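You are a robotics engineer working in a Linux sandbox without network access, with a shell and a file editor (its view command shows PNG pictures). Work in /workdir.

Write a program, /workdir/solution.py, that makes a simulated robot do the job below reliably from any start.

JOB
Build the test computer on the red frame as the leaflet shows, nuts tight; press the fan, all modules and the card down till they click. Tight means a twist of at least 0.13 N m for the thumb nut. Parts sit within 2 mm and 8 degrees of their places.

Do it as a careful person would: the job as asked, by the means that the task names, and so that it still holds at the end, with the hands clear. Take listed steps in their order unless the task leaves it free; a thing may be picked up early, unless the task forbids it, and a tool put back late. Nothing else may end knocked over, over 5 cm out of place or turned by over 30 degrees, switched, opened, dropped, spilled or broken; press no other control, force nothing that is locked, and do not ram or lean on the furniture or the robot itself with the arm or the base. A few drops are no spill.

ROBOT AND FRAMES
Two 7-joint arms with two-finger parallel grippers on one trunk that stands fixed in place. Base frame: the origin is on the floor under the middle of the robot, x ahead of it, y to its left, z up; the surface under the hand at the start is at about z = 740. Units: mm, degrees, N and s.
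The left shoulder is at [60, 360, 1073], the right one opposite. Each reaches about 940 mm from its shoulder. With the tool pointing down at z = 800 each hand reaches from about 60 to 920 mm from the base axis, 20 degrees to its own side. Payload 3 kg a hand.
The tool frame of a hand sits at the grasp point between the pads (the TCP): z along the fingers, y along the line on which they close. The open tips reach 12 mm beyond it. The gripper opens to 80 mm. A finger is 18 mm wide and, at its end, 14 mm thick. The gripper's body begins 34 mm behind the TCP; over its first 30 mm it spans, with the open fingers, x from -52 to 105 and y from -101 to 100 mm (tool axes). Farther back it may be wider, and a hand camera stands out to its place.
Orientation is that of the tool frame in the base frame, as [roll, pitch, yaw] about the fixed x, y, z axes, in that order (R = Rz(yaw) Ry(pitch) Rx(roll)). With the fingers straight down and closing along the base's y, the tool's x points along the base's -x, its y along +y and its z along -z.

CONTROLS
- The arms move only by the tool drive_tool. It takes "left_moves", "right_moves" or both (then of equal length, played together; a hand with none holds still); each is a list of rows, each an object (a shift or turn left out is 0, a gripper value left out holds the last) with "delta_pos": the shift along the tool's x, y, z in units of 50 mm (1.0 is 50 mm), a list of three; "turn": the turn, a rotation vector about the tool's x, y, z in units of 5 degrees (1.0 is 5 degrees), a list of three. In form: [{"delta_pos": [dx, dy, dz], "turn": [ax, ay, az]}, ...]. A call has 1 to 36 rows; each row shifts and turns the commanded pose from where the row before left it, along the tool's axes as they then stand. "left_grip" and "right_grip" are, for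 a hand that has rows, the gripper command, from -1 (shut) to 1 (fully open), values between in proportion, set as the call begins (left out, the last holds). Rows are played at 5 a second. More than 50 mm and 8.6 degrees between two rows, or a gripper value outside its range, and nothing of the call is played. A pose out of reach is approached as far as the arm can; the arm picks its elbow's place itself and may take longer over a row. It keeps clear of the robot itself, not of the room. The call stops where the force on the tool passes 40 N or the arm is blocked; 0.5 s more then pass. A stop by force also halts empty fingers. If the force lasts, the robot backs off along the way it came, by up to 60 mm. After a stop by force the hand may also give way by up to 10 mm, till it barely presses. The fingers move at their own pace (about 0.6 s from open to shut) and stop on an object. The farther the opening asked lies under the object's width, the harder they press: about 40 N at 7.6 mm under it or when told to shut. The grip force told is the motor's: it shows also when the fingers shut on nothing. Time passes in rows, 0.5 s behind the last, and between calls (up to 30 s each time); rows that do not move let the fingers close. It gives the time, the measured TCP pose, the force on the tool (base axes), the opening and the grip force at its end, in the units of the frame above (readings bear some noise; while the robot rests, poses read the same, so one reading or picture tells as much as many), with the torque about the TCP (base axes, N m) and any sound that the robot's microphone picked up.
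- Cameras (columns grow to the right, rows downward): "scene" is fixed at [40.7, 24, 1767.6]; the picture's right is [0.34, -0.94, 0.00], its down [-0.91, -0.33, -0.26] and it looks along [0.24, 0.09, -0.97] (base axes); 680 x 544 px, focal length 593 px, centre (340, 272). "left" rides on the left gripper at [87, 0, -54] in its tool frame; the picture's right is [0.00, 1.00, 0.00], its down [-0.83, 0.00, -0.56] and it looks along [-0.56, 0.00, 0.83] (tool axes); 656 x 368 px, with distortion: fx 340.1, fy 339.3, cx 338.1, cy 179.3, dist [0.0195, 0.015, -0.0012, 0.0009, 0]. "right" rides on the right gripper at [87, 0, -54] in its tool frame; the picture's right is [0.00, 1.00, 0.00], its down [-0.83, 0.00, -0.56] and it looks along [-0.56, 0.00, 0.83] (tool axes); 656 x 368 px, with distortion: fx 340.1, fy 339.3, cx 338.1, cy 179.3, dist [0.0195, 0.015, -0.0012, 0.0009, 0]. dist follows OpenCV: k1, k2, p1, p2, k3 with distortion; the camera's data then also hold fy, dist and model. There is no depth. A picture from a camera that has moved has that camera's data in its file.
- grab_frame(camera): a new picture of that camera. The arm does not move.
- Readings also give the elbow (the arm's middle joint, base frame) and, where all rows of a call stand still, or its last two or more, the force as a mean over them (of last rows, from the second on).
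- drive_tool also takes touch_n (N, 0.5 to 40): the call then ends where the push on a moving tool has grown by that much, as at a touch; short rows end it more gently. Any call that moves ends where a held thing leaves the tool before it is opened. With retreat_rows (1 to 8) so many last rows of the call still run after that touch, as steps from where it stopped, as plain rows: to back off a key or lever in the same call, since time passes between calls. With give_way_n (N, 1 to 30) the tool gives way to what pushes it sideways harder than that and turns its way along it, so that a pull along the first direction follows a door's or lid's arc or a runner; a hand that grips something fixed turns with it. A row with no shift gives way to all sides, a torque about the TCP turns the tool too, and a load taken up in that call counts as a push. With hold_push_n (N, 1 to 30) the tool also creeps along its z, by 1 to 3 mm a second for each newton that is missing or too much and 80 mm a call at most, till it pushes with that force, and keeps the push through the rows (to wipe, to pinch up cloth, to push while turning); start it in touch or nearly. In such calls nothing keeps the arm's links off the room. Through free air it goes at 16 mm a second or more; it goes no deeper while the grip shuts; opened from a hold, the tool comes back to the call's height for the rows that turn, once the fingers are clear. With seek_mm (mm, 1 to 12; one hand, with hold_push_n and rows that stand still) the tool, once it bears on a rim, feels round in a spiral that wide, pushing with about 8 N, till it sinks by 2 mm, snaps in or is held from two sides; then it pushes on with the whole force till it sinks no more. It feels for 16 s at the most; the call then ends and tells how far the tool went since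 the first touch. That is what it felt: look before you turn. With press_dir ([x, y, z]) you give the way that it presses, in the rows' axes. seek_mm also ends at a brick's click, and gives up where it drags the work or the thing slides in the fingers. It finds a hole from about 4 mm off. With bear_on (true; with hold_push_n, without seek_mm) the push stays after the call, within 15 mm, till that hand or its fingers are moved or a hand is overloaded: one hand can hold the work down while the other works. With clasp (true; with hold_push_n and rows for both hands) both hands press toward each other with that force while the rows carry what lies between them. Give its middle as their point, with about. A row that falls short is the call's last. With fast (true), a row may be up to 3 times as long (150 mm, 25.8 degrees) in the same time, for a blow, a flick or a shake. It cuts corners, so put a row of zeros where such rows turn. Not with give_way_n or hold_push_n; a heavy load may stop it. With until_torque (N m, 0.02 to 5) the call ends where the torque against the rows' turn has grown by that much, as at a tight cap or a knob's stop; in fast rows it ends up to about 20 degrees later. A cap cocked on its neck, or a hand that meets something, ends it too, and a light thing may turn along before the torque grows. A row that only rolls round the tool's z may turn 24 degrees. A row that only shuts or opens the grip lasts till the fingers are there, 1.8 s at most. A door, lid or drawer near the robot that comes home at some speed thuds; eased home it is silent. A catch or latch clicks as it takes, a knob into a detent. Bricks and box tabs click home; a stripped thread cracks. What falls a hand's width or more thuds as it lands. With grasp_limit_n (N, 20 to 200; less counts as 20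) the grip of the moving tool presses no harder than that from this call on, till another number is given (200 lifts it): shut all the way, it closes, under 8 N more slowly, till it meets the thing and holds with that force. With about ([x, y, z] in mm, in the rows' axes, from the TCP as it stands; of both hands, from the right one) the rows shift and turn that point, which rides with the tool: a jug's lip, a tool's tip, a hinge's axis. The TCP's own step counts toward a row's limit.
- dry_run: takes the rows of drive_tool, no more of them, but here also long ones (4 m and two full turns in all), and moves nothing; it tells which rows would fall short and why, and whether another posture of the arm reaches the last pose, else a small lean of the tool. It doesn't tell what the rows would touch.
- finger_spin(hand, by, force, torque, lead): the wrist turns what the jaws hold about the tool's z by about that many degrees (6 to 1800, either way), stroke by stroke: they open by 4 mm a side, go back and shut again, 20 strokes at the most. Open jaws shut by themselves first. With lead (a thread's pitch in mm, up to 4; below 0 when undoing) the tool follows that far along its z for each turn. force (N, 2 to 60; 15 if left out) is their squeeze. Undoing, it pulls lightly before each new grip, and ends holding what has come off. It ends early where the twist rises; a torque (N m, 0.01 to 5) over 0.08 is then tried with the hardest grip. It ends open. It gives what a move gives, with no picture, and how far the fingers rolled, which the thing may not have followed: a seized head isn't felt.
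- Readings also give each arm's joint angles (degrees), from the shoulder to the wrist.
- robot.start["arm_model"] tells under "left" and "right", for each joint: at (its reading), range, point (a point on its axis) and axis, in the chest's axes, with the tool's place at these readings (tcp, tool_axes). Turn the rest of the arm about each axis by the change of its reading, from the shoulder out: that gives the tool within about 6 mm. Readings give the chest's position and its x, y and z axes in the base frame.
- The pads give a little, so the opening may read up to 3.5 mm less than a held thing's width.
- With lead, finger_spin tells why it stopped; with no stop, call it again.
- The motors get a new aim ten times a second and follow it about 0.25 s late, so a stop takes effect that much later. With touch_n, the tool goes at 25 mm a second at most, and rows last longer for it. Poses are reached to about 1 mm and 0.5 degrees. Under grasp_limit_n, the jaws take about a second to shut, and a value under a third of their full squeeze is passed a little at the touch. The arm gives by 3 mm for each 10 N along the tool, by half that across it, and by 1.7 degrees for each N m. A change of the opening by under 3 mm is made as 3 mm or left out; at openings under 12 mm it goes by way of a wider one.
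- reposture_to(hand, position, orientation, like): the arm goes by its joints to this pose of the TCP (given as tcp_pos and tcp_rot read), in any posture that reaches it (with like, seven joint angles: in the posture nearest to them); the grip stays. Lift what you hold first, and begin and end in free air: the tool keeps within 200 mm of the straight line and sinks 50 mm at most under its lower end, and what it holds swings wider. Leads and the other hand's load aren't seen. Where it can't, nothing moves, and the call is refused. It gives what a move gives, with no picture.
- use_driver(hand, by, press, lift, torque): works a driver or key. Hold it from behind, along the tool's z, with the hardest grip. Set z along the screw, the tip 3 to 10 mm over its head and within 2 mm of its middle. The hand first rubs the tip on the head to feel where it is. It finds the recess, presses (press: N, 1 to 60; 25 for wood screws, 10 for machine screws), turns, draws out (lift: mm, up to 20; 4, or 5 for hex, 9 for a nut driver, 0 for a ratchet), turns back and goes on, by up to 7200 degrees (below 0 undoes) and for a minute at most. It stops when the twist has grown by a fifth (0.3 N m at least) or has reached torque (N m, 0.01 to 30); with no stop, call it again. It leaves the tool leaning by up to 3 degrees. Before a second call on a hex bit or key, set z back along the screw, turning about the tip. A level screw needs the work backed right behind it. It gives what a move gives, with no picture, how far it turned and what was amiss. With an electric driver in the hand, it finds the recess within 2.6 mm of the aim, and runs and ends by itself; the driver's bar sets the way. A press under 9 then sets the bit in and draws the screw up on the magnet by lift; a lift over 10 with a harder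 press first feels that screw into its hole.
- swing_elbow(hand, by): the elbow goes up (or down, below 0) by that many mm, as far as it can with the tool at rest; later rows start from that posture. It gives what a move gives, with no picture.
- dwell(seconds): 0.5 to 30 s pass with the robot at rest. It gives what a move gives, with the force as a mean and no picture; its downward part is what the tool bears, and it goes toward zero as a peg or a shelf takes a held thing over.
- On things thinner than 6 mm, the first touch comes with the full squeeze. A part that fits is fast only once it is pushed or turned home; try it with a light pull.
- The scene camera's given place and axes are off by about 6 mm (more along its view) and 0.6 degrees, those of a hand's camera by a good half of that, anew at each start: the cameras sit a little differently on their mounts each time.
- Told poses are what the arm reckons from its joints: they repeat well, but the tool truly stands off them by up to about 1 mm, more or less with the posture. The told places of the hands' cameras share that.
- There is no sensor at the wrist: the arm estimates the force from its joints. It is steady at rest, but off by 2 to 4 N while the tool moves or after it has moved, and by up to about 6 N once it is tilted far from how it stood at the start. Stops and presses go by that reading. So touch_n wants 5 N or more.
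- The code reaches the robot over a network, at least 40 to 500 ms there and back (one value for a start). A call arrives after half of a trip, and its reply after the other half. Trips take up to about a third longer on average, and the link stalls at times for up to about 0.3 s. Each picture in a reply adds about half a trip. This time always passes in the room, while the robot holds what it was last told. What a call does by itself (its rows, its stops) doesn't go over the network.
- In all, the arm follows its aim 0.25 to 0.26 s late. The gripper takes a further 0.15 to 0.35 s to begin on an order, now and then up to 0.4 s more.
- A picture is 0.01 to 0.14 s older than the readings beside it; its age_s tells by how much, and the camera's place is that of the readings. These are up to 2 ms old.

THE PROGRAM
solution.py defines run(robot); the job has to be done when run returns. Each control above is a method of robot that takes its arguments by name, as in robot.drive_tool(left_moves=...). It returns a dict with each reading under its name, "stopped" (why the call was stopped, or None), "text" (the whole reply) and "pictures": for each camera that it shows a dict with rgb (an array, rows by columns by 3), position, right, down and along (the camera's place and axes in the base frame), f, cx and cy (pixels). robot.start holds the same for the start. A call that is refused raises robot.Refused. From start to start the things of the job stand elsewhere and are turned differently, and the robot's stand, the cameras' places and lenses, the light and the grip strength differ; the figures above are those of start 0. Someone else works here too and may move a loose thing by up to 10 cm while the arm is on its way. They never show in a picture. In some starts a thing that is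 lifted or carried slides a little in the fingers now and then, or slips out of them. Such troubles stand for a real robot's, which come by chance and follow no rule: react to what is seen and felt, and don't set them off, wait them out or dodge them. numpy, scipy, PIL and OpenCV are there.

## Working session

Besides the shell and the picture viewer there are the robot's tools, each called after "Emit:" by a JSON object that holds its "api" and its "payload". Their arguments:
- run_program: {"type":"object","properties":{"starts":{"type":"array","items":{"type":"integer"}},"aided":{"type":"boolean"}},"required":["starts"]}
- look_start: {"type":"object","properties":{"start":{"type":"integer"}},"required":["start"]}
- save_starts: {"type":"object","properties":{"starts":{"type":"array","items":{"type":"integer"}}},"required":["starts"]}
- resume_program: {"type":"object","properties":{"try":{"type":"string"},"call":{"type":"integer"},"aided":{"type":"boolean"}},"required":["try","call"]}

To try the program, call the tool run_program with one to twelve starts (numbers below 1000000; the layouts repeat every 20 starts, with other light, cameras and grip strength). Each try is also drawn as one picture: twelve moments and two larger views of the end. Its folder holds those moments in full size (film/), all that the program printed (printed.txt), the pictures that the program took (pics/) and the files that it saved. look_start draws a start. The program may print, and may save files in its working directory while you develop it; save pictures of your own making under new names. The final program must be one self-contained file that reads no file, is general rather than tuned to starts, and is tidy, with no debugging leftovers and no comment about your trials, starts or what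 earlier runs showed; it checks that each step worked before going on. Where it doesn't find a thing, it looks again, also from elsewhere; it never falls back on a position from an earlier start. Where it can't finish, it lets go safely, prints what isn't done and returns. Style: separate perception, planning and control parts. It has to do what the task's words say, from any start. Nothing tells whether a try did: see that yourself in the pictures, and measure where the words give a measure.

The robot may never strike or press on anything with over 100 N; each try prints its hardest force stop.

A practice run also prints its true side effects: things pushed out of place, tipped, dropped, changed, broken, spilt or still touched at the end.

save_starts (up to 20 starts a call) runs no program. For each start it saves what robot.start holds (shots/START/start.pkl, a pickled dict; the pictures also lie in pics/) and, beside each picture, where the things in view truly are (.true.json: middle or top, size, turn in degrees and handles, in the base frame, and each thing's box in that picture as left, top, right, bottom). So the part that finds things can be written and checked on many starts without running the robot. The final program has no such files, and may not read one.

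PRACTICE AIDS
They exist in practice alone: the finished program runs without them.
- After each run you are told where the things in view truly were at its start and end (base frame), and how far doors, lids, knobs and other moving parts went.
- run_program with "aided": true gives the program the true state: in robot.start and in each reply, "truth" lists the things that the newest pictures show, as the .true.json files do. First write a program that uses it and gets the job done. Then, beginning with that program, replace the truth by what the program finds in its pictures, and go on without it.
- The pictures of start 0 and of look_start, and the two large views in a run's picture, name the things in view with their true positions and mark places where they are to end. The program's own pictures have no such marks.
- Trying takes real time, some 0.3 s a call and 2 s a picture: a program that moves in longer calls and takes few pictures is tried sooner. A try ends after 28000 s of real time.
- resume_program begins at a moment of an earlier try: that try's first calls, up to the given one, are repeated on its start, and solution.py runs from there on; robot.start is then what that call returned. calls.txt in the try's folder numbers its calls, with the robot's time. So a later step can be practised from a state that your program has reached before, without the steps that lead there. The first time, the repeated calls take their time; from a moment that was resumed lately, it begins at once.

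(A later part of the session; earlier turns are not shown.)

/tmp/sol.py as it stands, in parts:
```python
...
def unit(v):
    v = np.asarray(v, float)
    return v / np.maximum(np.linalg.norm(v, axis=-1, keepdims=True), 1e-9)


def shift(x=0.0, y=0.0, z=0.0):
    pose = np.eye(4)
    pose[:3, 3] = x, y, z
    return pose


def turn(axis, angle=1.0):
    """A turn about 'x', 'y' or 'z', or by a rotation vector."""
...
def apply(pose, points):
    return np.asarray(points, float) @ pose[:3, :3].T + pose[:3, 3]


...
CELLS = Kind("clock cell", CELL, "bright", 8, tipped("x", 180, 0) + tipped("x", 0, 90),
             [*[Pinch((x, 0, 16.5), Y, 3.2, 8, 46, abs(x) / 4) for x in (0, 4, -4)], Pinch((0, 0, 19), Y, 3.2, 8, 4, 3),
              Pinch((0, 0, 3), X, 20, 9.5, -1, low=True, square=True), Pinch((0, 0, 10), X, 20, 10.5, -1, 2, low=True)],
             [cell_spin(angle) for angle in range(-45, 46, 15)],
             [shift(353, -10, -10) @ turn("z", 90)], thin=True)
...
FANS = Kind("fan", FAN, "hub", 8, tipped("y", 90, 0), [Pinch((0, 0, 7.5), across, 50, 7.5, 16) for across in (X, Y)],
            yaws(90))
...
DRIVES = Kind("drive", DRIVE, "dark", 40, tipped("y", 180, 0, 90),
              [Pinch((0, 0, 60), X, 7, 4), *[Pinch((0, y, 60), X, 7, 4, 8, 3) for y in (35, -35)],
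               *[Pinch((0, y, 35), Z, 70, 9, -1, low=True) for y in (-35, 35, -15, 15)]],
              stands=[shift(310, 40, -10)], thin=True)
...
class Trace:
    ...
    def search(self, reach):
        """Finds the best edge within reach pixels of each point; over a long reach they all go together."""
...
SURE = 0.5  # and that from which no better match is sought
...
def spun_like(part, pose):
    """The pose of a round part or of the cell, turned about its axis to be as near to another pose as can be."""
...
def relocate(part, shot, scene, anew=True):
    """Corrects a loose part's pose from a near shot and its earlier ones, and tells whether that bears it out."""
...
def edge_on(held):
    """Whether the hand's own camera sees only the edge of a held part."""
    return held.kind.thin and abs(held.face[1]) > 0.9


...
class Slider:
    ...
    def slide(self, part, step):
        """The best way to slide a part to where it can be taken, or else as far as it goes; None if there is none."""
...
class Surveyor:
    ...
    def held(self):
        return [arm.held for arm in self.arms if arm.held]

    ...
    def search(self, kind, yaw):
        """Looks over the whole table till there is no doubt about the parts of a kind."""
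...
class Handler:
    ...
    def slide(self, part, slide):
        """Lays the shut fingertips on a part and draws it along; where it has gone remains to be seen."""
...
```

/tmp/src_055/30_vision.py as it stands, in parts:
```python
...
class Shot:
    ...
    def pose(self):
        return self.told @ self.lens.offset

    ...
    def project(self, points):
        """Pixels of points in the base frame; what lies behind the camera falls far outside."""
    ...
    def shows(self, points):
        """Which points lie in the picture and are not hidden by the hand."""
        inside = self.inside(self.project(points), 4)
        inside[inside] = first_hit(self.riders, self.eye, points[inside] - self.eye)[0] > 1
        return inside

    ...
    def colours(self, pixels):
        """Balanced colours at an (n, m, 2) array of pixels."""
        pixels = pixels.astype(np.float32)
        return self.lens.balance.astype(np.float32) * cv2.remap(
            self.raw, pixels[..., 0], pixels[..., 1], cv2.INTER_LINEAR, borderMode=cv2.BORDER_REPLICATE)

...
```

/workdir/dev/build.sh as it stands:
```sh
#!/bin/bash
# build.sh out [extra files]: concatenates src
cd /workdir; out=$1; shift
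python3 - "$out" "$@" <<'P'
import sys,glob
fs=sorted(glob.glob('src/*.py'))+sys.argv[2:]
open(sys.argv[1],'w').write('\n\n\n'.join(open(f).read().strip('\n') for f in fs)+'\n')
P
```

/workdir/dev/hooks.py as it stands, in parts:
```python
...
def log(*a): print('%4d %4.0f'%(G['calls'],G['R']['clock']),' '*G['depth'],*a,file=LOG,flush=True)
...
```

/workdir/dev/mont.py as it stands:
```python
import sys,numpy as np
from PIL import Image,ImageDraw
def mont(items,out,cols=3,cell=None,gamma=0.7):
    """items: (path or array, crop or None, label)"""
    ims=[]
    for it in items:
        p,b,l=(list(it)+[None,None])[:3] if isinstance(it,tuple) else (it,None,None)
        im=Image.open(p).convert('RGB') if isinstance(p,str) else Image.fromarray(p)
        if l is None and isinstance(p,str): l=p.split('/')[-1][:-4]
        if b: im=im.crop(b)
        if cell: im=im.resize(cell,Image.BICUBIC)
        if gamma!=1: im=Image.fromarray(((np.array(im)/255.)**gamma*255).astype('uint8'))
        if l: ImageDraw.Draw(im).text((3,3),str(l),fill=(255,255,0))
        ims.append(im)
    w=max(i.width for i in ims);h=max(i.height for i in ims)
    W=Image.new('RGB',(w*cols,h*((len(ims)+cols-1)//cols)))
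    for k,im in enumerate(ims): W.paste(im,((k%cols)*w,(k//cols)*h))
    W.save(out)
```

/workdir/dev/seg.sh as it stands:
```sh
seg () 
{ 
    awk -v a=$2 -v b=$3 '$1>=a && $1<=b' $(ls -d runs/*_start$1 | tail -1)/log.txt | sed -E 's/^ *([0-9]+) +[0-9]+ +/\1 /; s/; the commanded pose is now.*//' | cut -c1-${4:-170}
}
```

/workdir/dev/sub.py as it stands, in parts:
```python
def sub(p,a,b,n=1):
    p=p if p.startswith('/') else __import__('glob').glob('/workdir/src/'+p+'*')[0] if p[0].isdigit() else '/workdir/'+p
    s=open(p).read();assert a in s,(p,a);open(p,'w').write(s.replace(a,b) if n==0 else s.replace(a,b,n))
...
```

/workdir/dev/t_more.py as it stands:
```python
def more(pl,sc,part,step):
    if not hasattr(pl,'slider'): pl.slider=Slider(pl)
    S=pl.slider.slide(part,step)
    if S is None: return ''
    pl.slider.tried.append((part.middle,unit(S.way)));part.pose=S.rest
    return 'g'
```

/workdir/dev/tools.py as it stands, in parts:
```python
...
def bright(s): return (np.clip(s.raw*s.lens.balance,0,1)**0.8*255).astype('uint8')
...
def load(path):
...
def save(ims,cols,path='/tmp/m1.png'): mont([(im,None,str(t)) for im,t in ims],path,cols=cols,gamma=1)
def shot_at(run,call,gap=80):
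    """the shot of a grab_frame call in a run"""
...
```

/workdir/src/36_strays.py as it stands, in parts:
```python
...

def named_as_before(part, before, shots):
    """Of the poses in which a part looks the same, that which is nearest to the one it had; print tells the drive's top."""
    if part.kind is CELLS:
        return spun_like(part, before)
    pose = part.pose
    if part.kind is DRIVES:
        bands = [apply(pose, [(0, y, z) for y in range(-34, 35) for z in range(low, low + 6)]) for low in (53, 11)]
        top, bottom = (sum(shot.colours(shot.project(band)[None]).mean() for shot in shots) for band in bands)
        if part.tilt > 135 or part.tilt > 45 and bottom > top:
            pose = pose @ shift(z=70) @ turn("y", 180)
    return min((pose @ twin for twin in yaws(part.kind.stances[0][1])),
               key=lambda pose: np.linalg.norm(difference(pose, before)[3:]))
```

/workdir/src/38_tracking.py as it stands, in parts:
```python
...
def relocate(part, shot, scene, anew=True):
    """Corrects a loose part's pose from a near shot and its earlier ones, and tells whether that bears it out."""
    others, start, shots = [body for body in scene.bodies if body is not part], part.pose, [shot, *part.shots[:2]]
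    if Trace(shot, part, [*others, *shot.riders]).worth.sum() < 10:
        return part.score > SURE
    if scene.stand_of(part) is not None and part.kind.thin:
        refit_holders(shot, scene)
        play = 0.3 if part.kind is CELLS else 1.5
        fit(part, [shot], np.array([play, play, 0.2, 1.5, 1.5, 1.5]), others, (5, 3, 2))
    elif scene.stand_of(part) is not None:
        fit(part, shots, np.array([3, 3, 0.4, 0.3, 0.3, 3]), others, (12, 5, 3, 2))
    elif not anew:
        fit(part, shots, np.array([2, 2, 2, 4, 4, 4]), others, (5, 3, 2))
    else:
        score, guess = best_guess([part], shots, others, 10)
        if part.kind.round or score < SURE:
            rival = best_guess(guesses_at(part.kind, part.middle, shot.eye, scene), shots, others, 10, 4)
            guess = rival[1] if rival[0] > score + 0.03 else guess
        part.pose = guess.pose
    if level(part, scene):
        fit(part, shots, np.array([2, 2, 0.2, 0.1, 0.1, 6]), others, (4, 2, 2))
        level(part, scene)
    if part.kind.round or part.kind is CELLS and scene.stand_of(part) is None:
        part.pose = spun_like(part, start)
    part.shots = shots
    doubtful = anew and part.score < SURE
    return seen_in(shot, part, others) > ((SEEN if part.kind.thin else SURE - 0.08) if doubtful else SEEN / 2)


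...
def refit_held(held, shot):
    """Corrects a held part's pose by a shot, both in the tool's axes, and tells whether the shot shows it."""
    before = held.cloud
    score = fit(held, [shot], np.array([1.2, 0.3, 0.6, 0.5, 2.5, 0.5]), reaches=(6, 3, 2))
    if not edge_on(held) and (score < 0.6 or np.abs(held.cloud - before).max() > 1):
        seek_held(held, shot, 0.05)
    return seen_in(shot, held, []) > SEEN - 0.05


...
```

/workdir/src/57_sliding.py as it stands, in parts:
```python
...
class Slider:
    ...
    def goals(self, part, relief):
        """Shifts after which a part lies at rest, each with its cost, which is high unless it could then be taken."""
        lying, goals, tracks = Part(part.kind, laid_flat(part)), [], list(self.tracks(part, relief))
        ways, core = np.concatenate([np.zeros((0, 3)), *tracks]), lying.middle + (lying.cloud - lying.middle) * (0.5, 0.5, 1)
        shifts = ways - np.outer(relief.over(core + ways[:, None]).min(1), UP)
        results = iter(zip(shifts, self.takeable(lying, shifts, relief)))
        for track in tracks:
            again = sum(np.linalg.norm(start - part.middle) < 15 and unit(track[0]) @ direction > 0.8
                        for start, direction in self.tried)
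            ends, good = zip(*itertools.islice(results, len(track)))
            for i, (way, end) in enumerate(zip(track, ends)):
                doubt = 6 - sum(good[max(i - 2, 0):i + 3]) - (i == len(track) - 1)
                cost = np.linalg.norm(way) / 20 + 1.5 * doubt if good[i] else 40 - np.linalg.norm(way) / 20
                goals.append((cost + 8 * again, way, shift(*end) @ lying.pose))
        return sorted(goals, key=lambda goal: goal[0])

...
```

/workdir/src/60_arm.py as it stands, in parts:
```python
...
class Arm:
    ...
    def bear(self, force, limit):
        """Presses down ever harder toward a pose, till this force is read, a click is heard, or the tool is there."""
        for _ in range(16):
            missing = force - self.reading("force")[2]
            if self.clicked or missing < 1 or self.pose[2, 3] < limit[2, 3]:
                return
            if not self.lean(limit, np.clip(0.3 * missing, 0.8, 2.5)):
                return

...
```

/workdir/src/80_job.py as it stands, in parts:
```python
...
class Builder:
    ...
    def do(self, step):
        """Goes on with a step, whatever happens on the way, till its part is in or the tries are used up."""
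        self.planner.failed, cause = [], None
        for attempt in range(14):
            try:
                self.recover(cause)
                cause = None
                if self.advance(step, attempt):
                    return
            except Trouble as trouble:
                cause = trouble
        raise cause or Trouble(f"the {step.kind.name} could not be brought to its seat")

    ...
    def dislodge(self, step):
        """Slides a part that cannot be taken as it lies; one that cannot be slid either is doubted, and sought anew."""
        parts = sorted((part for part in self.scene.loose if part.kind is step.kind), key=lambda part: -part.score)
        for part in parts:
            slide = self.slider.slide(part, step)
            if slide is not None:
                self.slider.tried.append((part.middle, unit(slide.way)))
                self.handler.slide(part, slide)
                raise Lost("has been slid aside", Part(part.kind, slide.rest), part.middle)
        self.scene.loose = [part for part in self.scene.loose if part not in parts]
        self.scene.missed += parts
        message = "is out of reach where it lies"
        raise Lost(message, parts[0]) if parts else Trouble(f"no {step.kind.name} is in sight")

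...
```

```bash
cd /workdir; grep -n "^FAN\b" -A6 src/25_parts.py; grep -h "DROPPED.* fan" runs/061_start*/log.txt | cut -c1-140; python3 - <<'E'
import sys;sys.path.insert(0,'dev')
from tools import *
ims=[]
def near(r,c):
    d='runs/'+r
    grabs=[int(l.split()[0]) for l in open(d+'/calls.txt') if l.strip().endswith('grab_frame')]
    nref=lambda c:sum(1 for l in open(d+'/log.txt') if 'REFUSED' in l and int(l.split()[0])<c)
    g=min(grabs,key=lambda g:abs(g+nref(g)-c));return shot_at(r,g+nref(g))
for r,cs in (('061_start503',(655,657,672,674,680,699)),):
    for c in cs: ims.append((bright(near(r,c)),f'{r[-3:]} {c}'))
save(ims[:12],3)
E
```

```text
42:FAN = Shape(box(25, 25, (0, 15), "black"), cylinder(0, 0, 7.5, (14, 15.02), "white"),
43-            at_corners(20, lambda x, y: cylinder(x, y, 1.9, (-0.02, 15.02), "hole")))
44-CELL = Shape([(np.array([[-10, -1.6, 0], [10, 1.6, 20]], float), 1, MATERIAL_NAMES.index("steel"), True)])
45-MEMORY = Shape(box(63, 2.8, (8, 31.5), "green"), box(66.5, 0.7, (0, 31), "green"), box(66.52, 0.72, (-0.02, 6), "gold"))
46-DRIVE = Shape(box(3.5, 50, (0, 70), "dark"), box(3.52, 42.5, (22.5, 49), "white"))
47-POWER = Shape(box(26, 0.8, (17.5, 40), "gold"), box(26, 5, (8, 17.5), "white"), box(23, 3.5, (0, 8), "white"),
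48-              [piece for x in (-16, 0, 16) for piece in box(around(x, 5), 5.4, (22, 34.5), "black")])
 517  889   DROPPED lift fan from [ 471. -366.  796.] [([471, -366, 755], 0, -86.0)]
 665 1440   DROPPED swing fan from [413.  76. 891.] [([427, 17, 776], 153, 90.0)]
 610 1352   DROPPED swing fan from [534. -60. 895.] [([474, -58, 767], 150, -178.0)]
 663 1618   DROPPED swing fan from [ 610. -256.  882.] [([630, -246, 772], 132, 7.0)]
 420  893   DROPPED swing fan from [416. 115. 903.] [([414, 104, 803], 55, 71.0)]
 708 1579   DROPPED swing fan from [ 308. -228.  895.] [([306, -227, 764], 15, 169.0)]
 670 1669   DROPPED swing fan from [ 410. -257.  896.] [([409, -260, 766], 25, -176.0)]
```

View /tmp/m1.png

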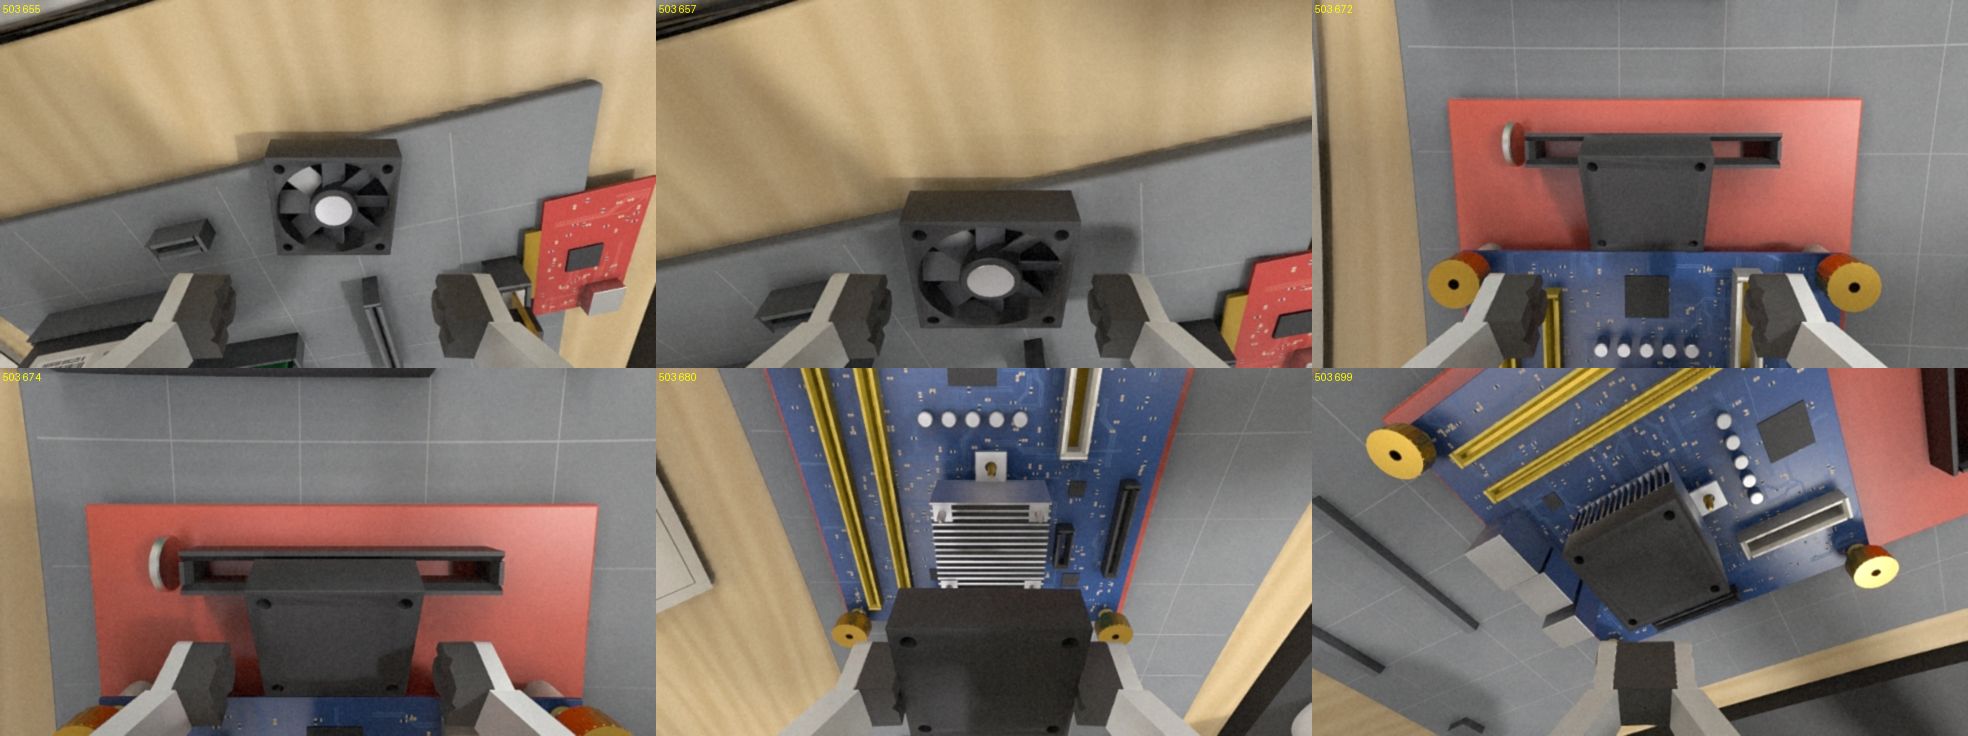

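```bash
cd /workdir; . dev/seg.sh; seg 511 388 660 150 | grep -v "stock - \[\] +  n" | grep -v -E "SEEK|base " | awk '!(/truth/ && $0~last){print} /truth/{last=substr($0,index($0,"truth")); gsub(/[][()]/,".",last)}' | head -50
```

```text
389 closed gap 49.2 [-0.4 -0.2 -0. ] F [ 0.7 -0.6 -0.5]
393 ! drive_tool ['heard: thud']
394 DROPPED swing sink from [469. 198. 891.] [([470, 193, 800], 13, -95.0)]
394 TROUBLE Lost the heat sink is no longer in the hand
400 stock - [] + sink(465,198 t28 s32) n 18
407 stock - ['sink'] + sink(470,199 t18 s34) n 18
417 stock - ['sink'] + sink(471,194 t35 s30) n 18
423 stock - ['sink'] + sink(470,195 t24 s38) n 18
431 stock - ['sink'] + sink(470,191 t13 s39) n 18
431 take sink [470.  191.7 802.7] t13 left cost 1.7 lean 13 open 63  
435 reloc sink 0.32 [-3.  -2.6 -8.8  0.6 13.7 -0.7] t0 TRUE[-0.7  4.   5.6] t13 y-95.0
435 TROUBLE Lost the heat sink is not where it was seen
441 stock - [] + sink(467,196 t49 s38) n 18
445 stock - ['sink'] + sink(467,202 t49 s33) n 18
451 stock - ['sink'] + sink(469,197 t9 s46) n 18
458 stock - ['sink'] + sink(473,198 t21 s36) n 18
458 take sink [473.7 198.7 794.2] t21 right cost 12.6 lean 13 open 63 rest 
460 reloc sink 0.32 [ -1.1   2.5  -1.2  18.7 -15.  -80.9] t2 TRUE[-2.  -1.9  6. ] t13 y-95.0
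460 TROUBLE Lost the heat sink is not where it was seen
466 stock - [] + sink(467,201 t48 s35) n 18
470 stock - ['sink'] + sink(467,201 t48 s34) n 18
476 stock - ['sink'] + sink(473,197 t12 s35) n 18
484 stock - ['sink'] + sink(468,197 t16 s39) n 18
484 take sink [468.6 197.3 799.8] t16 left cost 5.4 lean 10 open 63  
488 reloc sink 0.24 [ 0.  -1.4 -0.9 -1.6 -0.1 -0.3] t17 TRUE[ 1.4 -3.3  1.2] t13 y-95.0
488 TROUBLE Lost the heat sink is not where it was seen
495 stock - [] + sink(467,202 t46 s31) n 18
499 stock - ['sink'] + sink(473,193 t36 s31) n 18
505 stock - ['sink'] + sink(468,192 t10 s35) n 18
512 stock - ['sink'] + sink(477,191 t46 s32) n 18
512 take sink [477.5 191.1 811.1] t46 left cost 4.2 lean 39 open 63  
516 reloc sink 0.23 [-2.6  8.5  2.5  1.   0.2 -4.7] t47 TRUE[ -4.9  -5.5 -13.5] t13 y-95.0
516 TROUBLE Lost the heat sink is not where it was seen
522 stock - [] + sink(468,199 t49 s31) n 18
526 stock - ['sink'] + sink(468,203 t35 s21) n 18
532 stock - ['sink'] + sink(473,199 t50 s33) n 18
539 stock - ['sink'] + sink(468,200 t21 s31) n 18
539 take sink [468.2 200.8 797.2] t21 right cost 5.7 lean 14 open 63  
542 reloc sink 0.31 [ -6.1   3.7  -2.5 -15.5  27.4 155.2] t2 TRUE[ 5.5 -6.6  4.2] t13 y-95.0
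542 TROUBLE Lost the heat sink is not where it was seen
548 stock - [] + sink(467,200 t47 s37) n 18
554 stock - ['sink'] + sink(467,197 t45 s34) n 18
560 stock - ['sink'] + sink(471,194 t36 s33) n 18
568 stock - ['sink'] + sink(468,201 t16 s34) n 18
568 take sink [469.  201.4 798.1] t16 left cost 7.5 lean 16 open 63  
572 reloc sink 0.24 [   1.7   10.1    5.3    8.4  -20.2 -151.1] t1 TRUE[ -0.8 -13.7  -4. ] t13 y-95.0
572 TROUBLE Lost the heat sink is not where it was seen
578 stock - [] + sink(468,197 t50 s31) n 18
584 stock - ['sink'] + sink(467,201 t45 s33) n 18
590 stock - ['sink'] + sink(469,201 t25 s37) n 18
```

```bash
cd /workdir; cat src/75_fitting.py
```

```text
# ----------------------------------------------------------------------------
# Control, fourth part: putting a held part in its seat and making it fast
# ----------------------------------------------------------------------------

HUNT = [(0, 0), (0, 0.9), (0, -0.9), (1.3, 0), (-1.3, 0)]  # where to aim beside a seat, try by try
PITCH = 0.7  # of the studs' thread
TWIST = 0.22  # N m, well over what counts as tight
STROKE = 288
OVER_NUT = 12.5  # the height of the TCP at which the turning fingertips pass over the sockets
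IN_GRIP = {CARDS: (20, 27, 34)}  # the card tips in its slot once it is let go, so it is pressed harder while held


class Fitter:
    def __init__(self, handler, surveyor):
        self.handler, self.surveyor = handler, surveyor
        self.pilot, self.planner, self.scene = handler.pilot, handler.planner, handler.scene
        self.arm = self.placed = None  # a part that is in its seat but not yet checked, and who put it there
        self.fast = False

    def preview(self, arm, grip, step):
        """Looks at the frame with the empty hand, from where that will hold the board, which hides the frame."""
        shots = []
        for height in (130, 60):
            self.pilot.go(arm, raised(self.scene.seat(step) @ grip.pose, height), WIDEST)
            shots.append(arm.look())
            if not refit_base(self.scene.frame, shots, self.scene):
                raise Astray("the frame is not where it was")

    def put(self, arm, step):
        """Brings the held part into its seat, and tells whether that could be done as it is held."""
        cost, alike = self.planner.seating(arm, arm.grip, step, arm.pose, slack=12)
        if cost == np.inf or not self.enter(arm, step, alike):
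            return False
        if step.fastening == "click":
            self.push_home(arm, step.kind, self.scene.seat(step), self.plumb(arm, step, alike),
                           IN_GRIP.get(step.kind, (20,)))
        elif not step.fastening and self.left_to_go(arm, step) > 1.5:
            arm.bear(25, self.plumb(arm, step, alike))
        height = {"screw": self.left_to_go(arm, step), "click": 0 if arm.clicked else 2.8, None: 0}[step.fastening]
        self.arm, self.fast = arm, arm.clicked or not step.fastening
        self.placed = Part(step.kind, raised(self.scene.seat(step) @ alike, height))
        self.scene.built.append(self.placed)
        for part in self.scene.caught_in(Part(BOARDS, arm.home)) if step.kind is BOARDS else ():
            part.pose, part.shots = self.placed.pose @ inverse(arm.home) @ part.pose, []
            self.scene.dragged.add(part.kind)
        return True

    def goal(self, arm, step, alike, height=0.0):
        return raised(self.scene.seat(step) @ alike @ arm.grip.pose, height)

    def plumb(self, arm, step, alike):
        """A pose somewhat deeper than the seat: straight under the hand, or for a thin part upright in its slot."""
        goal = self.goal(arm, step, alike, -6 if step.kind.thin else -2)
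        return goal if step.kind.thin else placed(goal, (*arm.pose[:2, 3], goal[2, 3]))

    @staticmethod
    def push_home(arm, kind, seat, plumb, forces):
        """Presses with one force after the other, rocking a thin part, till it clicks; leaves it upright."""
        for force in forces:
            arm.rock(force, plumb, [seat[:3, 1], seat[:3, 0]][:1 if arm.held else 2] if kind.thin else [])
        if arm.clicked and kind.thin:
            for _ in range(3):
                arm.lean(plumb, np.clip(0.3 * (min(forces) - arm.reading("force")[2]), -2, 2))
        arm.relieve(plumb)

    def left_to_go(self, arm, step):
        """How high the held part stands over its seat."""
        middle = step.kind.shape.bounds.mean(0)
        return float(apply(arm.pose @ arm.held.pose, middle)[2] - apply(self.scene.seat(step), middle)[2])

    def sight(self, arm, step, shots):
        """Looks at the held part and at what it is to go on."""
        shots = [*shots, self.handler.watch(arm)]
        base = self.scene.base(step)
        if step.kind is not BOARDS and not refit_base(self.scene.landmark if step.base else base, shots, self.scene):
            raise Astray("the computer is not where it was")
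        if step.base is SINKS:
            fit(base, shots, np.array([0.5, 0.5, 0.1, 0.1, 0.1, 1.0]), self.scene.bodies, (4, 2))
        return shots

    def entered(self, arm, step, goal):
        """Whether the part is in the mouth of its seat; the card's slot is so snug that the card stops right there."""
        depth = -1.0 if step.kind is CARDS else 1.5 if step.fastening == "click" else 2.4
        deep = self.left_to_go(arm, step) < max(step.mouth - depth, 1.7)
        return arm.clicked or deep and np.linalg.norm(difference(goal, arm.pose)[3:]) < 3

    def enter(self, arm, step, alike):
        """Brings the part into the mouth of its seat, feeling round for it where it meets a rim."""
        self.pilot.go(arm, self.goal(arm, step, alike, step.mouth + 45))
        shots = self.sight(arm, step, [])
        for x, y in HUNT:
            if not arm.firm or self.planner.strain(arm, self.goal(arm, step, alike)) == np.inf:
                break
            arm.move(self.goal(arm, step, alike, step.mouth + 5), stride=20, touch_n=20)
            self.sight(arm, step, shots)
            if not arm.firm:
                break
            goal, shots = self.goal(arm, step, alike, step.mouth + 3), []
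            arm.settle(shift(*x * unit(np.cross(goal[:3, 1], -UP)) + y * goal[:3, 1]) @ goal)
            arm.touch_down(self.left_to_go(arm, step) + (-0.5 if step.kind is CELLS else 5), 14)  # a cell would roll
            if not self.entered(arm, step, goal) and self.left_to_go(arm, step) < step.mouth - 0.3:
                ways = [goal[:3, 1]] if step.kind.thin else []
                arm.rock(20 if ways else 24, placed(goal, (*goal[:2, 3], arm.pose[2, 3] - 3)), ways)
            if not self.entered(arm, step, goal) and not step.kind.thin:
                arm.relieve()
                arm.drive([{}] * 3, hold_push_n=12, seek_mm=3, press_dir=(-UP @ arm.pose[:3, :3]).tolist())
            if self.entered(arm, step, goal):
                return True
            arm.relieve()
            arm.move(placed(goal, (*arm.pose[:2, 3], goal[2, 3] + 4)), stride=5)
        arm.move(raised(arm.pose, 30))
        return False

    def secure(self, step):
        """Makes the placed part fast, lets it go and checks it: by the click, by the twist, or else by eye."""
        arm, part = self.arm, self.placed
        if not self.fast:
            self.fast = self.screw(arm, step) if step.fastening == "screw" else self.press(arm, part)
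        self.release(arm)
        if not self.fast:
            raise Trouble(f"the {step.kind.name} does not get fast")
        part.pose = placed(part.pose, (*part.pose[:2, 3], self.scene.seat(step)[2, 3])) if step.fastening else part.pose
        if not step.fastening:
            self.inspect(arm, part)
        self.placed = None

    def release(self, arm):
        """Takes the load off the placed part, lets it go, and draws the hand up."""
        if arm.pose[2, 3] < self.placed.cloud[:, 2].max() + 25:
            arm.relieve()
        if arm.held:
            roomy = hand_room(arm.pose, arm.grip.release, self.scene.obstacles(self.placed)) > 0.3
            arm.let_go(arm.grip.release if roomy else arm.pinch.width + 2.2)
        if arm.pose[2, 3] < self.placed.cloud[:, 2].max() + 25:
            arm.move(raised(arm.pose, 15), stride=5, touch_n=25)
            arm.move(raised(arm.pose, 35))

    def inspect(self, arm, part, tips=()):
        """Looks whether the placed part is in its seat, also from farther off and from the side; returns it as seen."""
        seen, shots = seated(part, arm.look(), self.scene, tips), []
        for view in ((130 + part.shape.radius, 34, 0), (130 + part.shape.radius, 10, 70 * arm.inward)):
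            if seen is None:
                shots += self.surveyor.views(arm, (part.middle, *view))
                seen = seated(part, shots[-1], self.scene, tips) if shots else None
        if seen is None:
            take_back(part, shots, self.scene)
            self.placed = None
            raise Lost("does not sit in its seat", part)
        return seen

    def regrip(self, arm, part):
        """Takes hold of the placed part again, over its middle."""
        plan = self.planner.regrip(arm, part)
        if plan.grip is None:
            raise Trouble(f"the {part.kind.name} cannot be held in its seat")
        self.pilot.go(arm, backed(part.pose @ plan.grip.pose, HOVER), plan.opening)
        self.inspect(arm, part)
        self.pilot.go(arm, backed(part.pose @ plan.grip.pose, HOVER), plan.opening)
        self.handler.close_on(arm, part, plan.grip)

    def press(self, arm, part):
        """Presses a part with the shut fingertips till it clicks: in the middle, and a thin one also near its ends."""
        self.release(arm)
        self.pilot.go(arm, raised(self.planner.pressing(arm, part), 35), 0)
        seen = self.inspect(arm, part, (8, -8) if part.kind is CARDS else ())
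        middle, along = self.planner.pressing(arm, part), part.pose[:3, 0]
        tipped_by = seen.pose[:3, 2] @ along * part.shape.bounds[1, 2] * (seen.tilt > 4)
        for spot in (0, 0.65, -0.65, 0) if part.kind.thin else (0, 0):
            goal = shift(*spot * part.shape.bounds[1, 0] * along) @ middle
            over, tipped_by = shift(*tipped_by * along) @ goal, 0
            self.pilot.go(arm, raised(over, 13), 0)
            arm.settle(raised(over, 11), 0.5)
            arm.touch_down(19, 10)
            self.push_home(arm, part.kind, part.pose, raised(goal, -10), (26,) if spot else (28, 35))
            if not arm.clicked and not part.kind.thin:
                arm.drive(arm.rows_to(raised(arm.pose, -17), 2.0) + [{}])
                arm.relieve(goal)
            if arm.clicked:
                return True
            arm.move(raised(arm.pose, 14), stride=5)
        return False

    def screw(self, arm, step):
        """Runs the nut down its stud in long strokes of the wrist, then tightens it; tells whether it is tight."""
        if not arm.held:
            self.regrip(arm, self.placed)
        nut, width = apply(arm.pose @ arm.held.pose, (0, 0, 0)), arm.pinch.width
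        strokes = 7 if self.left_to_go(arm, step) > 3 else 0

        def upright():
            return frame_from(arm.pose[:3, 1], -UP, (*nut[:2], self.placed.pose[2, 3] + OVER_NUT))

        def roll(angle):
            count = int(abs(angle) / 24.01) + 1
            return [{"turn": [0, 0, angle / count / 5]}] * count

        arm.relieve()
        arm.let_go(width + 5.5)
        for _ in range(strokes):
            if not arm.drive([{}] + arm.rows_to(upright()) + roll(arm.roll_to_middle - STROKE / 2), gap=width + 5.5):
                return False
            arm.settle(upright(), 0.6)
            if not arm.drive([{}, {}] + roll(STROKE), gap=width - 3, until_torque=0.35):
                break
            self.placed.pose = raised(self.placed.pose, -PITCH * STROKE / 360)
        arm.drive([{}] + arm.rows_to(upright()) + roll(arm.roll_to_middle), gap=width + 5.5)
        for _ in range(3):
            reply = arm.call("finger_spin", hand=arm.side, by=1080, lead=PITCH, torque=TWIST)
            if "torque asked" in str(reply["stopped"]) + reply["text"]:
                return True
        return False
```

```bash
cd /workdir; cat dev/sub.py; cat > dev/e.py <<'E'
from sub import *
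sub('38',"""    if not edge_on(held) and (score < 0.6 or np.abs(held.cloud - before).max() > 1):""",
"""    if not edge_on(held) and held.kind is not CELLS and (score < 0.6 or np.abs(held.cloud - before).max() > 1):""")
sub('38',"""        part.pose = spun_like(part, start)
    part.shots = shots
""","""        part.pose = spun_like(part, start)
    if part.kind is FANS:
        part.pose = labelled_side_up(part, shots)
    part.shots = shots
""")
sub('36',"""def named_as_before(part, before, shots):""",'''def labelled_side_up(fan, shots):
    """The fan's pose, turned over if the shots show the label of its hub on the side where it should not be."""
    ring, votes = np.array([turn("z", angle)[:3, 0] for angle in range(0, 360, 30)]), 0
    for shot in shots:
        facing = fan.pose[:3, 2] @ unit(shot.eye - fan.middle)
        hub, rim = (apply(fan.pose, radius * ring + 15 * (facing > 0) * Z) for radius in (4, 23))
        if abs(facing) > 0.3 and shot.shows(hub).all():
            hub, rim = (np.median(shot.colours(shot.project(points)[None])) for points in (hub, rim))
            votes += facing if hub > 1.6 * rim else -facing
    return fan.pose @ shift(z=15) @ turn("y", 180) if votes < 0 else fan.pose


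def named_as_before(part, before, shots):''')
sub('36',"""    pose = part.pose
    if part.kind is DRIVES:""","""    pose = labelled_side_up(part, shots) if part.kind is FANS else part.pose
    if part.kind is DRIVES:""")
sub('57',"""        for track in tracks:
            again = sum(np.linalg.norm(start - part.middle) < 15 and unit(track[0]) @ direction > 0.8
                        for start, direction in self.tried)""","""        wanted = 30 * sum(np.linalg.norm(start - part.middle) < 60 for start, _ in self.tried)
        for track in tracks:
            again = sum(np.linalg.norm(start - part.middle) < 15 and unit(track[0]) @ direction > 0.8
                        for start, direction in self.tried)""")
sub('57',"""cost = np.linalg.norm(way) / 20 + 1.5 * doubt if good[i] else""","""cost = abs(np.linalg.norm(way) - wanted) / 20 + 1.5 * doubt if good[i] else""")
sub('57','''        """Shifts after which a part lies at rest, each with its cost, which is high unless it could then be taken."""''',
'''        """Shifts after which a part lies at rest, each with its cost, which is high unless it could then be taken.

        The more often it has been slid in vain, the longer is the way that it is given.
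        """''')
sub('80',"""            slide = self.slider.slide(part, step)
""","""            slide = self.slider.slide(part, step) if part.score > SURE - 0.08 else None
""")
sub('80',"range(14)","range(16)")
E
dev/py dev/e.py; sed -n 1,130p src/30_vision.py
```

```text
def sub(p,a,b,n=1):
    p=p if p.startswith('/') else __import__('glob').glob('/workdir/src/'+p+'*')[0] if p[0].isdigit() else '/workdir/'+p
    s=open(p).read();assert a in s,(p,a);open(p,'w').write(s.replace(a,b) if n==0 else s.replace(a,b,n))
def cut(p,a,b,new):
    p=p if p.startswith('/') else __import__('glob').glob('/workdir/src/'+p+'*')[0] if p[0].isdigit() else '/workdir/'+p
    s=open(p).read();i=s.index(a);j=s.index(b,i) if b else len(s);open(p,'w').write(s[:i]+new+s[j:])
# ----------------------------------------------------------------------------
# Perception, first part: pictures, and fitting shapes to their edges
# ----------------------------------------------------------------------------

EDGE_NOISE = 0.5  # pixels
MODEL_ERROR = 0.2  # mm


class Lens:
    """What is learnt about one hand camera: its offset from the told place, and its colour balance."""

    def __init__(self):
        self.offset = np.eye(4)
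        self.balance = np.ones(3)


class Shot:
    """A picture with its camera, and the bodies that rode on the hand when it was taken."""

    def __init__(self, picture, lens, riders=()):
        self.lens, self.riders = lens, list(riders)
        self.raw = cv2.GaussianBlur(np.asarray(picture["rgb"])[..., :3].astype(np.float32) / 255, (0, 0), 0.6)
        self.size = np.array(self.raw.shape[1::-1])
        self.told = frame_from(picture["down"], picture["along"], picture["position"])
        self.focal = np.array([picture["f"], picture.get("fy", picture["f"])], float)
        self.centre = np.array([picture["cx"], picture["cy"]], float)
        self.distortion = np.array(picture.get("dist", np.zeros(5)), float)

    def seen_from(self, tool):
        """The same shot with a tool's axes in place of the base's."""
        shot = copy.copy(self)
        shot.told, shot.tool = inverse(tool) @ self.told, inverse(tool) @ self.tool
        shot.riders = [Body(rider.shape, inverse(tool) @ rider.pose) for rider in self.riders]
        return shot

    @property
    def pose(self):
        return self.told @ self.lens.offset

    @property
    def eye(self):
        return self.pose[:3, 3]

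    def project(self, points):
        """Pixels of points in the base frame; what lies behind the camera falls far outside."""
        local = apply(inverse(self.pose), points)
        flat = np.clip(local[..., :2] / np.maximum(local[..., 2:], 1e-3), -3, 3)
        x, y, square = flat[..., 0], flat[..., 1], (flat ** 2).sum(-1)
        k1, k2, p1, p2, k3 = self.distortion
        gain = 1 + square * (k1 + square * (k2 + square * k3))
        bent = np.stack([x * gain + 2 * p1 * x * y + p2 * (square + 2 * x * x),
                         y * gain + 2 * p2 * x * y + p1 * (square + 2 * y * y)], -1)
        return np.where(local[..., 2:] > 20, bent * self.focal + self.centre, -1e4)

    def rays(self, pixels):
        """Directions in the base frame, scaled to a depth of 1."""
        flat = cv2.undistortPoints(((np.asarray(pixels, float) - self.centre) / self.focal).reshape(-1, 1, 2),
                                   np.eye(3), self.distortion).reshape(-1, 2)
        return np.c_[flat, np.ones(len(flat))] @ self.pose[:3, :3].T

    def inside(self, pixels, border=2):
        return ((pixels >= border) & (pixels <= self.size - 1 - border)).all(-1)

    def shows(self, points):
        """Which points lie in the picture and are not hidden by the hand."""
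        inside = self.inside(self.project(points), 4)
        inside[inside] = first_hit(self.riders, self.eye, points[inside] - self.eye)[0] > 1
        return inside

    def worth(self, points):
        """How well the shot shows points: best from near by and from straight above."""
        rays = points - self.eye
        return self.shows(points) * unit(rays)[:, 2] ** 4 / np.linalg.norm(rays, axis=1)

    def colours(self, pixels):
        """Balanced colours at an (n, m, 2) array of pixels."""
        pixels = pixels.astype(np.float32)
        return self.lens.balance.astype(np.float32) * cv2.remap(
            self.raw, pixels[..., 0], pixels[..., 1], cv2.INTER_LINEAR, borderMode=cv2.BORDER_REPLICATE)

    def suit(self, tints, material):
        """Like likeness, but glare that whitens the picture suits any shiny material."""
        glare = (np.abs(tints - tint(self.lens.balance)) < 0.05).all(-1) & np.isin(material, SHINY)
        return np.maximum(likeness(tints, material), 0.8 * glare)


def tint(colours):
    """log(R/G), log(B/G) and brightness."""
    logs = np.log(colours + 0.03)
    return np.stack([logs[..., 0] - logs[..., 1], logs[..., 2] - logs[..., 1], colours.max(-1)], -1)


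def likeness(tints, material):
    """From 0 to 1: how well tints suit a material (a name, or indices with -1 for anything)."""
    if isinstance(material, str):
        material = MATERIAL_NAMES.index(material)
    ranges = np.array([*MATERIALS.values(), [(-9, 9)] * 3])[material]
    outside = np.maximum(np.maximum(ranges[..., 0] - tints, tints - ranges[..., 1]), 0) / (0.1, 0.14, 0.07)
    return 1 / (1 + (outside ** 2).sum(-1))


def first_hit(bodies, eye, rays):
    """What rays meet first among the bodies: depth, and a row of body, solid, face and material (-1: nothing)."""
    depth, what = np.full(len(rays), np.inf), np.full((len(rays), 4), -1)
    direction = unit(rays)
    for number, body in enumerate(bodies):
        to_body = body.middle - eye
        rows = np.flatnonzero(to_body @ to_body - (direction @ to_body) ** 2 < body.shape.radius ** 2)
        if len(rows):
            distance, solid, face = body.cast(eye, rays[rows])
            nearer = distance < depth[rows]
            depth[rows[nearer]] = distance[nearer]
            what[rows[nearer]] = np.c_[np.full(len(rows), number), solid, face, body.shape.material[solid]][nearer]
    return depth, what


class Trace:
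    """The edges of a body that one shot should show, and where the picture has them."""

    def __init__(self, shot, body, others):
        self.shot, self.body = shot, body
        eye, scene = shot.eye, [body] + [other for other in others if other is not body]
        local, tangent, source = body.shape.edges(apply(inverse(body.pose), eye))
        rays = apply(body.pose, local) - eye
        across = np.cross(rays, tangent @ body.pose[:3, :3].T)
        length = np.linalg.norm(rays, axis=1)
        keep = shot.inside(shot.project(eye + rays), 5) & (np.linalg.norm(across, axis=1) > 0.25 * length)
        local, rays, length, source = local[keep], rays[keep], length[keep], source[keep]
        across = unit(across[keep]) * length[:, None] / shot.focal[0]
        depth, what = map(np.array, zip(*[first_hit(scene, eye, rays + s * across) for s in (-0.15, 0.15)]))
```

```bash
cd /workdir; cat > /tmp/t_fan.py <<'E'
import sys;sys.path.insert(0,'/workdir/dev')
from tools import *
import re
def ratios(fan,shot):
    ring=np.array([turn("z", a)[:3, 0] for a in range(0, 360, 30)])
    facing = fan.pose[:3, 2] @ unit(shot.eye - fan.middle)
    hub, rim = (apply(fan.pose, r * ring + 15 * (facing > 0) * Z) for r in (4, 23))
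    return np.round([facing,shot.shows(hub).all(),*[np.median(shot.colours(shot.project(p)[None])) for p in (hub,rim)]],2)
for d in sorted(glob.glob('/workdir/runs/055_start*')+glob.glob('/workdir/runs/061_start*')):
    r=d.split('/')[-1]
    try: st=load(r+'/state12')
    except Exception as e: print(r,'no state');continue
    scene=[o for o in st if isinstance(o,Scene)][0];out=[];fan=None
    for l in open(d+'/log.txt'):
        m=re.search(r'take fan \[(.*?)\] t(\d+)',l)
        if m:
            pos=np.array(m.group(1).split(),float);tilt=int(m.group(2));first=True
            if fan is None: fan=[p for p in scene.loose if p.kind is FANS][0]
            else: break
        if 'reloc fan' in l and fan is not None:
            try: s=shot_at(r,int(l.split()[0]),63)
            except Exception as e: out.append('x');continue
            ok=relocate(fan,s,scene,first);first=False;out.append(f'{ok} t{fan.tilt:.0f} {ratios(fan,s)}')
    print(r,*out)
E
time python3 /tmp/t_fan.py 2>&1 | tail -30
```

```text
055_start402 True t0 [0.79 1.   0.67 0.19] True t0 [0.66 1.   0.5  0.1 ]
055_start404 True t11 [0.79 1.   1.03 0.24] True t11 [0.66 1.   0.58 0.17]
055_start405 True t0 [0.78 1.   0.81 0.19] True t0 [0.65 1.   0.61 0.15]
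055_start408 True t0 [0.78 1.   0.61 0.14] True t0 [0.65 1.   0.51 0.12]
055_start410 True t10 [0.78 1.   0.94 0.16] True t10 [0.64 1.   0.86 0.13]
055_start412 True t0 [0.7  1.   0.79 0.17] True t0 [0.54 1.   0.59 0.14]
055_start413 True t0 [0.78 1.   0.74 0.14] True t0 [0.65 1.   0.56 0.11]
055_start414 no state
055_start415 True t0 [0.69 1.   1.06 0.26] True t0 [0.58 1.   0.89 0.22]
055_start416 no state
055_start418 True t0 [0.78 1.   0.8  0.2 ] True t0 [0.65 1.   0.77 0.17]
055_start419 True t13 [0.76 1.   0.95 0.16] True t14 [0.63 1.   0.92 0.15]
061_start500 True t14 [0.79 1.   0.94 0.21] True t14 [0.65 1.   0.76 0.18]
061_start501 True t0 [0.81 1.   0.6  0.16] True t0 [0.65 1.   0.47 0.12]
061_start503 True t0 [0.8  1.   0.77 0.15] True t0 [0.67 1.   0.56 0.13]
061_start504 True t11 [0.8  1.   0.86 0.23] True t11 [0.68 1.   0.51 0.17]
061_start506 True t15 [0.79 1.   0.96 0.18] True t15 [0.66 1.   0.92 0.17]
061_start508 True t0 [0.79 1.   0.65 0.16] True t0 [0.65 1.   0.49 0.11]
061_start509 True t13 [0.79 1.   0.81 0.17] True t14 [0.66 1.   0.77 0.17]
061_start511 no state
061_start513 True t0 [0.79 1.   0.76 0.16] True t0 [0.66 1.   0.6  0.13]
061_start515 True t0 [0.69 1.   1.03 0.25] True t0 [0.56 1.   0.78 0.2 ]
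061_start517 True t9 [0.96 1.   0.53 0.17] True t9 [0.89 1.   0.35 0.13]
061_start519 True t14 [0.78 1.   0.72 0.16] True t14 [0.65 1.   0.59 0.12]
real	0m6.725s
user	0m6.492s
sys	0m0.261s
```

```bash
cd /workdir; cat dev/fall.py | head -60; sed -n 1,40p dev/t_fall.py
```

```text
"""a crude rigid-body drop simulation, to get plausible rest poses for testing the planner"""
from t_plan import *
from scipy.ndimage import map_coordinates
H=1.25
class Field:
    def __init__(s,sc,skip=None):
        s.T=sc.mat.pose;s.lo=np.array([-480,-260,-24.]);n=np.ceil((np.array([470,240,110])-s.lo)/H).astype(int);s.n=n
        s.D=np.full(n,4,np.float32);s.D[:]=np.minimum(s.lo[2]+H*np.arange(n[2])+18,4)
        for b in [sc.mat,*sc.bodies]:
            if b is skip: continue
            P=inverse(s.T)@b.pose;S=b.shape
            for i in range(len(S.low)):
                if b is sc.mat and i: continue
                c=apply(P,list(itertools.product(*np.c_[S.low[i],S.high[i]])));a=np.clip(((c.min(0)-4-s.lo)/H).astype(int),0,n);z=np.clip(((c.max(0)+5-s.lo)/H).astype(int),0,n)
                g=np.stack(np.meshgrid(*[np.arange(a[k],z[k]) for k in range(3)],indexing='ij'),-1)*H+s.lo
                if not g.size: continue
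                one=object.__new__(Shape);one.low,one.high,one.axis=S.low[i:i+1].copy(),S.high[i:i+1],S.axis[i:i+1]
                if b is sc.mat or b is sc.holders: one.low[0,2]-=20
                if b is sc.frame and i==0: one.low[0,2]=-30
                d=one.distance(apply(inverse(P),g.reshape(-1,3))).reshape(g.shape[:3]);sl=tuple(slice(a[k],z[k]) for k in range(3));s.D[sl]=np.minimum(s.D[sl],d)
    def at(s,p): return map_coordinates(s.D,((p-s.lo)/H).T,order=1,mode='nearest')
    def near(s,p):
        i=np.clip(((p-s.lo)/H+0.5).astype(int),0,s.n-1);return s.D[i[...,0],i[...,1],i[...,2]]
def fall(F,kind,poses,vel,rng,mu=0.6,T=0.9):
    S=kind.shape;g=rng.uniform(*S.bounds,(20000,3));g=g[S.distance(g)<0];com=g.mean(0);r=g-com;I=np.eye(3)*(r**2).sum(1).mean()-r.T@r/len(r);Ii=np.linalg.inv(I)
    c=S.surface(max(S.radius/11,2.5));c=c[S.distance(c)>-0.3]-com
    P=inverse(F.T)@np.array(poses);R=P[:,:3,:3].copy();x=P[:,:3,3]+R@com;v=np.array(vel)@F.T[:3,:3];B=len(x);w=rng.normal(size=(B,3))*2.5;dt=3e-4
    for it in range(int(T/dt)):
        rr=c@R.transpose(0,2,1);p=rr+x[:,None];b,j=np.nonzero(F.near(p)<1.0);v[:,2]-=9810*dt
        if len(b):
            q=p[b,j];d=F.at(q);k=d<0;b,j,q,d=b[k],j[k],q[k],d[k]
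        if len(b):
            n=unit(np.stack([F.at(q+e)-F.at(q-e) for e in 0.4*np.eye(3)],1));a=rr[b,j];cnt=np.bincount(b,minlength=B)[b];Iw=(R@Ii@R.transpose(0,2,1))[b]
            u=v[b]+np.cross(w[b],a);un=(u*n).sum(1);ut=u-un[:,None]*n;t=unit(ut)
            mass=lambda e:1/(1+(np.cross(a,e)*np.einsum('nij,nj->ni',Iw,np.cross(a,e))).sum(1))
            jn=np.maximum(mass(n)*(0.35*(-un)+60*np.minimum(-d,1.5)),0)/cnt;jt=np.minimum(mu*jn,0.7*mass(t)*np.linalg.norm(ut,axis=1)/cnt)
            J=jn[:,None]*n-jt[:,None]*t;np.add.at(v,b,J);np.add.at(w,b,np.einsum('nij,nj->ni',Iw,np.cross(a,J)))
            touching=np.bincount(b,minlength=B)>0;w[touching]*=1-dt*(8 if kind.round or kind is CELLS else 2)
        x+=v*dt;R=Rotation.from_rotvec(w*dt).as_matrix()@R
    P[:,:3,:3]=R;P[:,:3,3]=x-R@com;return F.T@P
RUNS=['055_start410','055_start418','055_start415','055_start413','055_start404','055_start408']
def setup(run,i):
    _,_,sc,_,_=load(f'{run}/state{i:02d}');st=pickle.load(open(f'/workdir/runs/{run}/start.pkl','rb'))
    arms=[A(s,st) for s in ('right','left')];return sc,Planner(Navigator(sc,arms))
def make(a):
    run,i=a;rng=np.random.default_rng(i);step=STEPS[i]
    if not os.path.exists(f'/workdir/runs/{run}/state{i:02d}.pk'): return []
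    sc,pl=setup(run,i);ps=[p for p in sc.loose if p.kind is step.kind]
    if not ps: return []
    part=ps[0];F=Field(sc,part);poses,vel=[],[];seat=sc.seat(step)
    for _ in range(8):
        f=np.clip(rng.uniform(-0.3,1.15),0,1);p=nudged(part.pose,difference(seat,part.pose)*(f,f,0,0,0,0));p=placed(turn('z',rng.normal()*12*(f>0))@p,p[:3,3]+np.r_[rng.normal(size=2)*(1+20*np.sin(f*np.pi)),0])
        q=Part(step.kind,p);h=CARRYING_HEIGHT-q.cloud[:,2].min();poses.append(raised(p,h*(1 if 0<f<1 else rng.uniform(0.6,1))));vel.append(unit(seat[:3,3]-part.pose[:3,3])*(1,1,0)*250*np.sin(f*np.pi))
    return [(run,i,sc.loose.index(part),p) for p in fall(F,step.kind,poses,vel,rng)]
if __name__=='__main__':
    from multiprocessing import Pool
    out=sum(Pool(2).map(make,[(r,i) for i in (2,4,7,9,10,11,12,13,14,15,16,17) for r in RUNS],1),[]);pickle.dump(out,open('/tmp/falls.pkl','wb'))
    for i in sorted({o[1] for o in out}): print(STEPS[i].kind.name,sorted(int(Part(STEPS[i].kind,o[3]).tilt) for o in out if o[1]==i))
"""t_fall.py [step numbers] : plans for the fallen parts; results in /tmp/fallres.pkl"""
from fall import *
def follow(pl,sc,part,step):
    s=''
    for _ in range(5):
        P=pl.plan(part,step)
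        if P.cost==np.inf and hasattr(sol,'Slider'):
            r=more(pl,sc,part,step)
            if r: s+=r;continue
        if P.cost==np.inf: return s+'X'
        if P.meeting is not None: return s+'H'
        if P.rest is None: return s+'D'
        s+='s';part.pose=settled(Part(part.kind,P.rest),sc)
    return s+'X'
def job(a):
    n,(run,i,k,pose)=a;sc,pl=setup(run,i);part=sc.loose[k];old=part.pose;part.pose=pose;t=time.time()
    if part.kind.round: level(part,sc)
    if part.kind is CELLS: part.pose=spun_like(part,old)
    elif not part.kind.round and part.kind is not DRIVES: part.pose=named_as_before(part,old,[])
    p=apply(inverse(sc.mat.pose),part.middle);tilt=part.tilt
    return n,i,follow(pl,sc,part,STEPS[i]),time.time()-t,p,tilt
if os.path.exists('/workdir/dev/t_more.py'): exec(open('/workdir/dev/t_more.py').read())
if __name__=='__main__':
    from multiprocessing import Pool
    import collections
    cv2.setNumThreads(1);L=list(enumerate(pickle.load(open('/tmp/falls.pkl','rb'))));args=[a for a in sys.argv[1:] if a!='failed']
    res=pickle.load(open('/tmp/fallres.pkl','rb')) if os.path.exists('/tmp/fallres.pkl') else {}
    if args: L=[l for l in L if str(l[1][1]) in args]
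    if 'failed' in sys.argv: L=[l for l in L if res[l[0]][2][-1]=='X' or set(res[l[0]][2])-set('sHD')]
    for r in Pool(2).imap_unordered(job,L): res[r[0]]=r
    pickle.dump(res,open('/tmp/fallres.pkl','wb'))
    for i in sorted({l[1][1] for l in L}):
        R=[r for r in res.values() if r[1]==i];print(i,STEPS[i].kind.name,dict(collections.Counter(r[2] for r in R)),'fail %d/%d'%(sum(r[2][-1]=='X' for r in R),len(R)),'t max %.0f'%max(r[3] for r in R))
```

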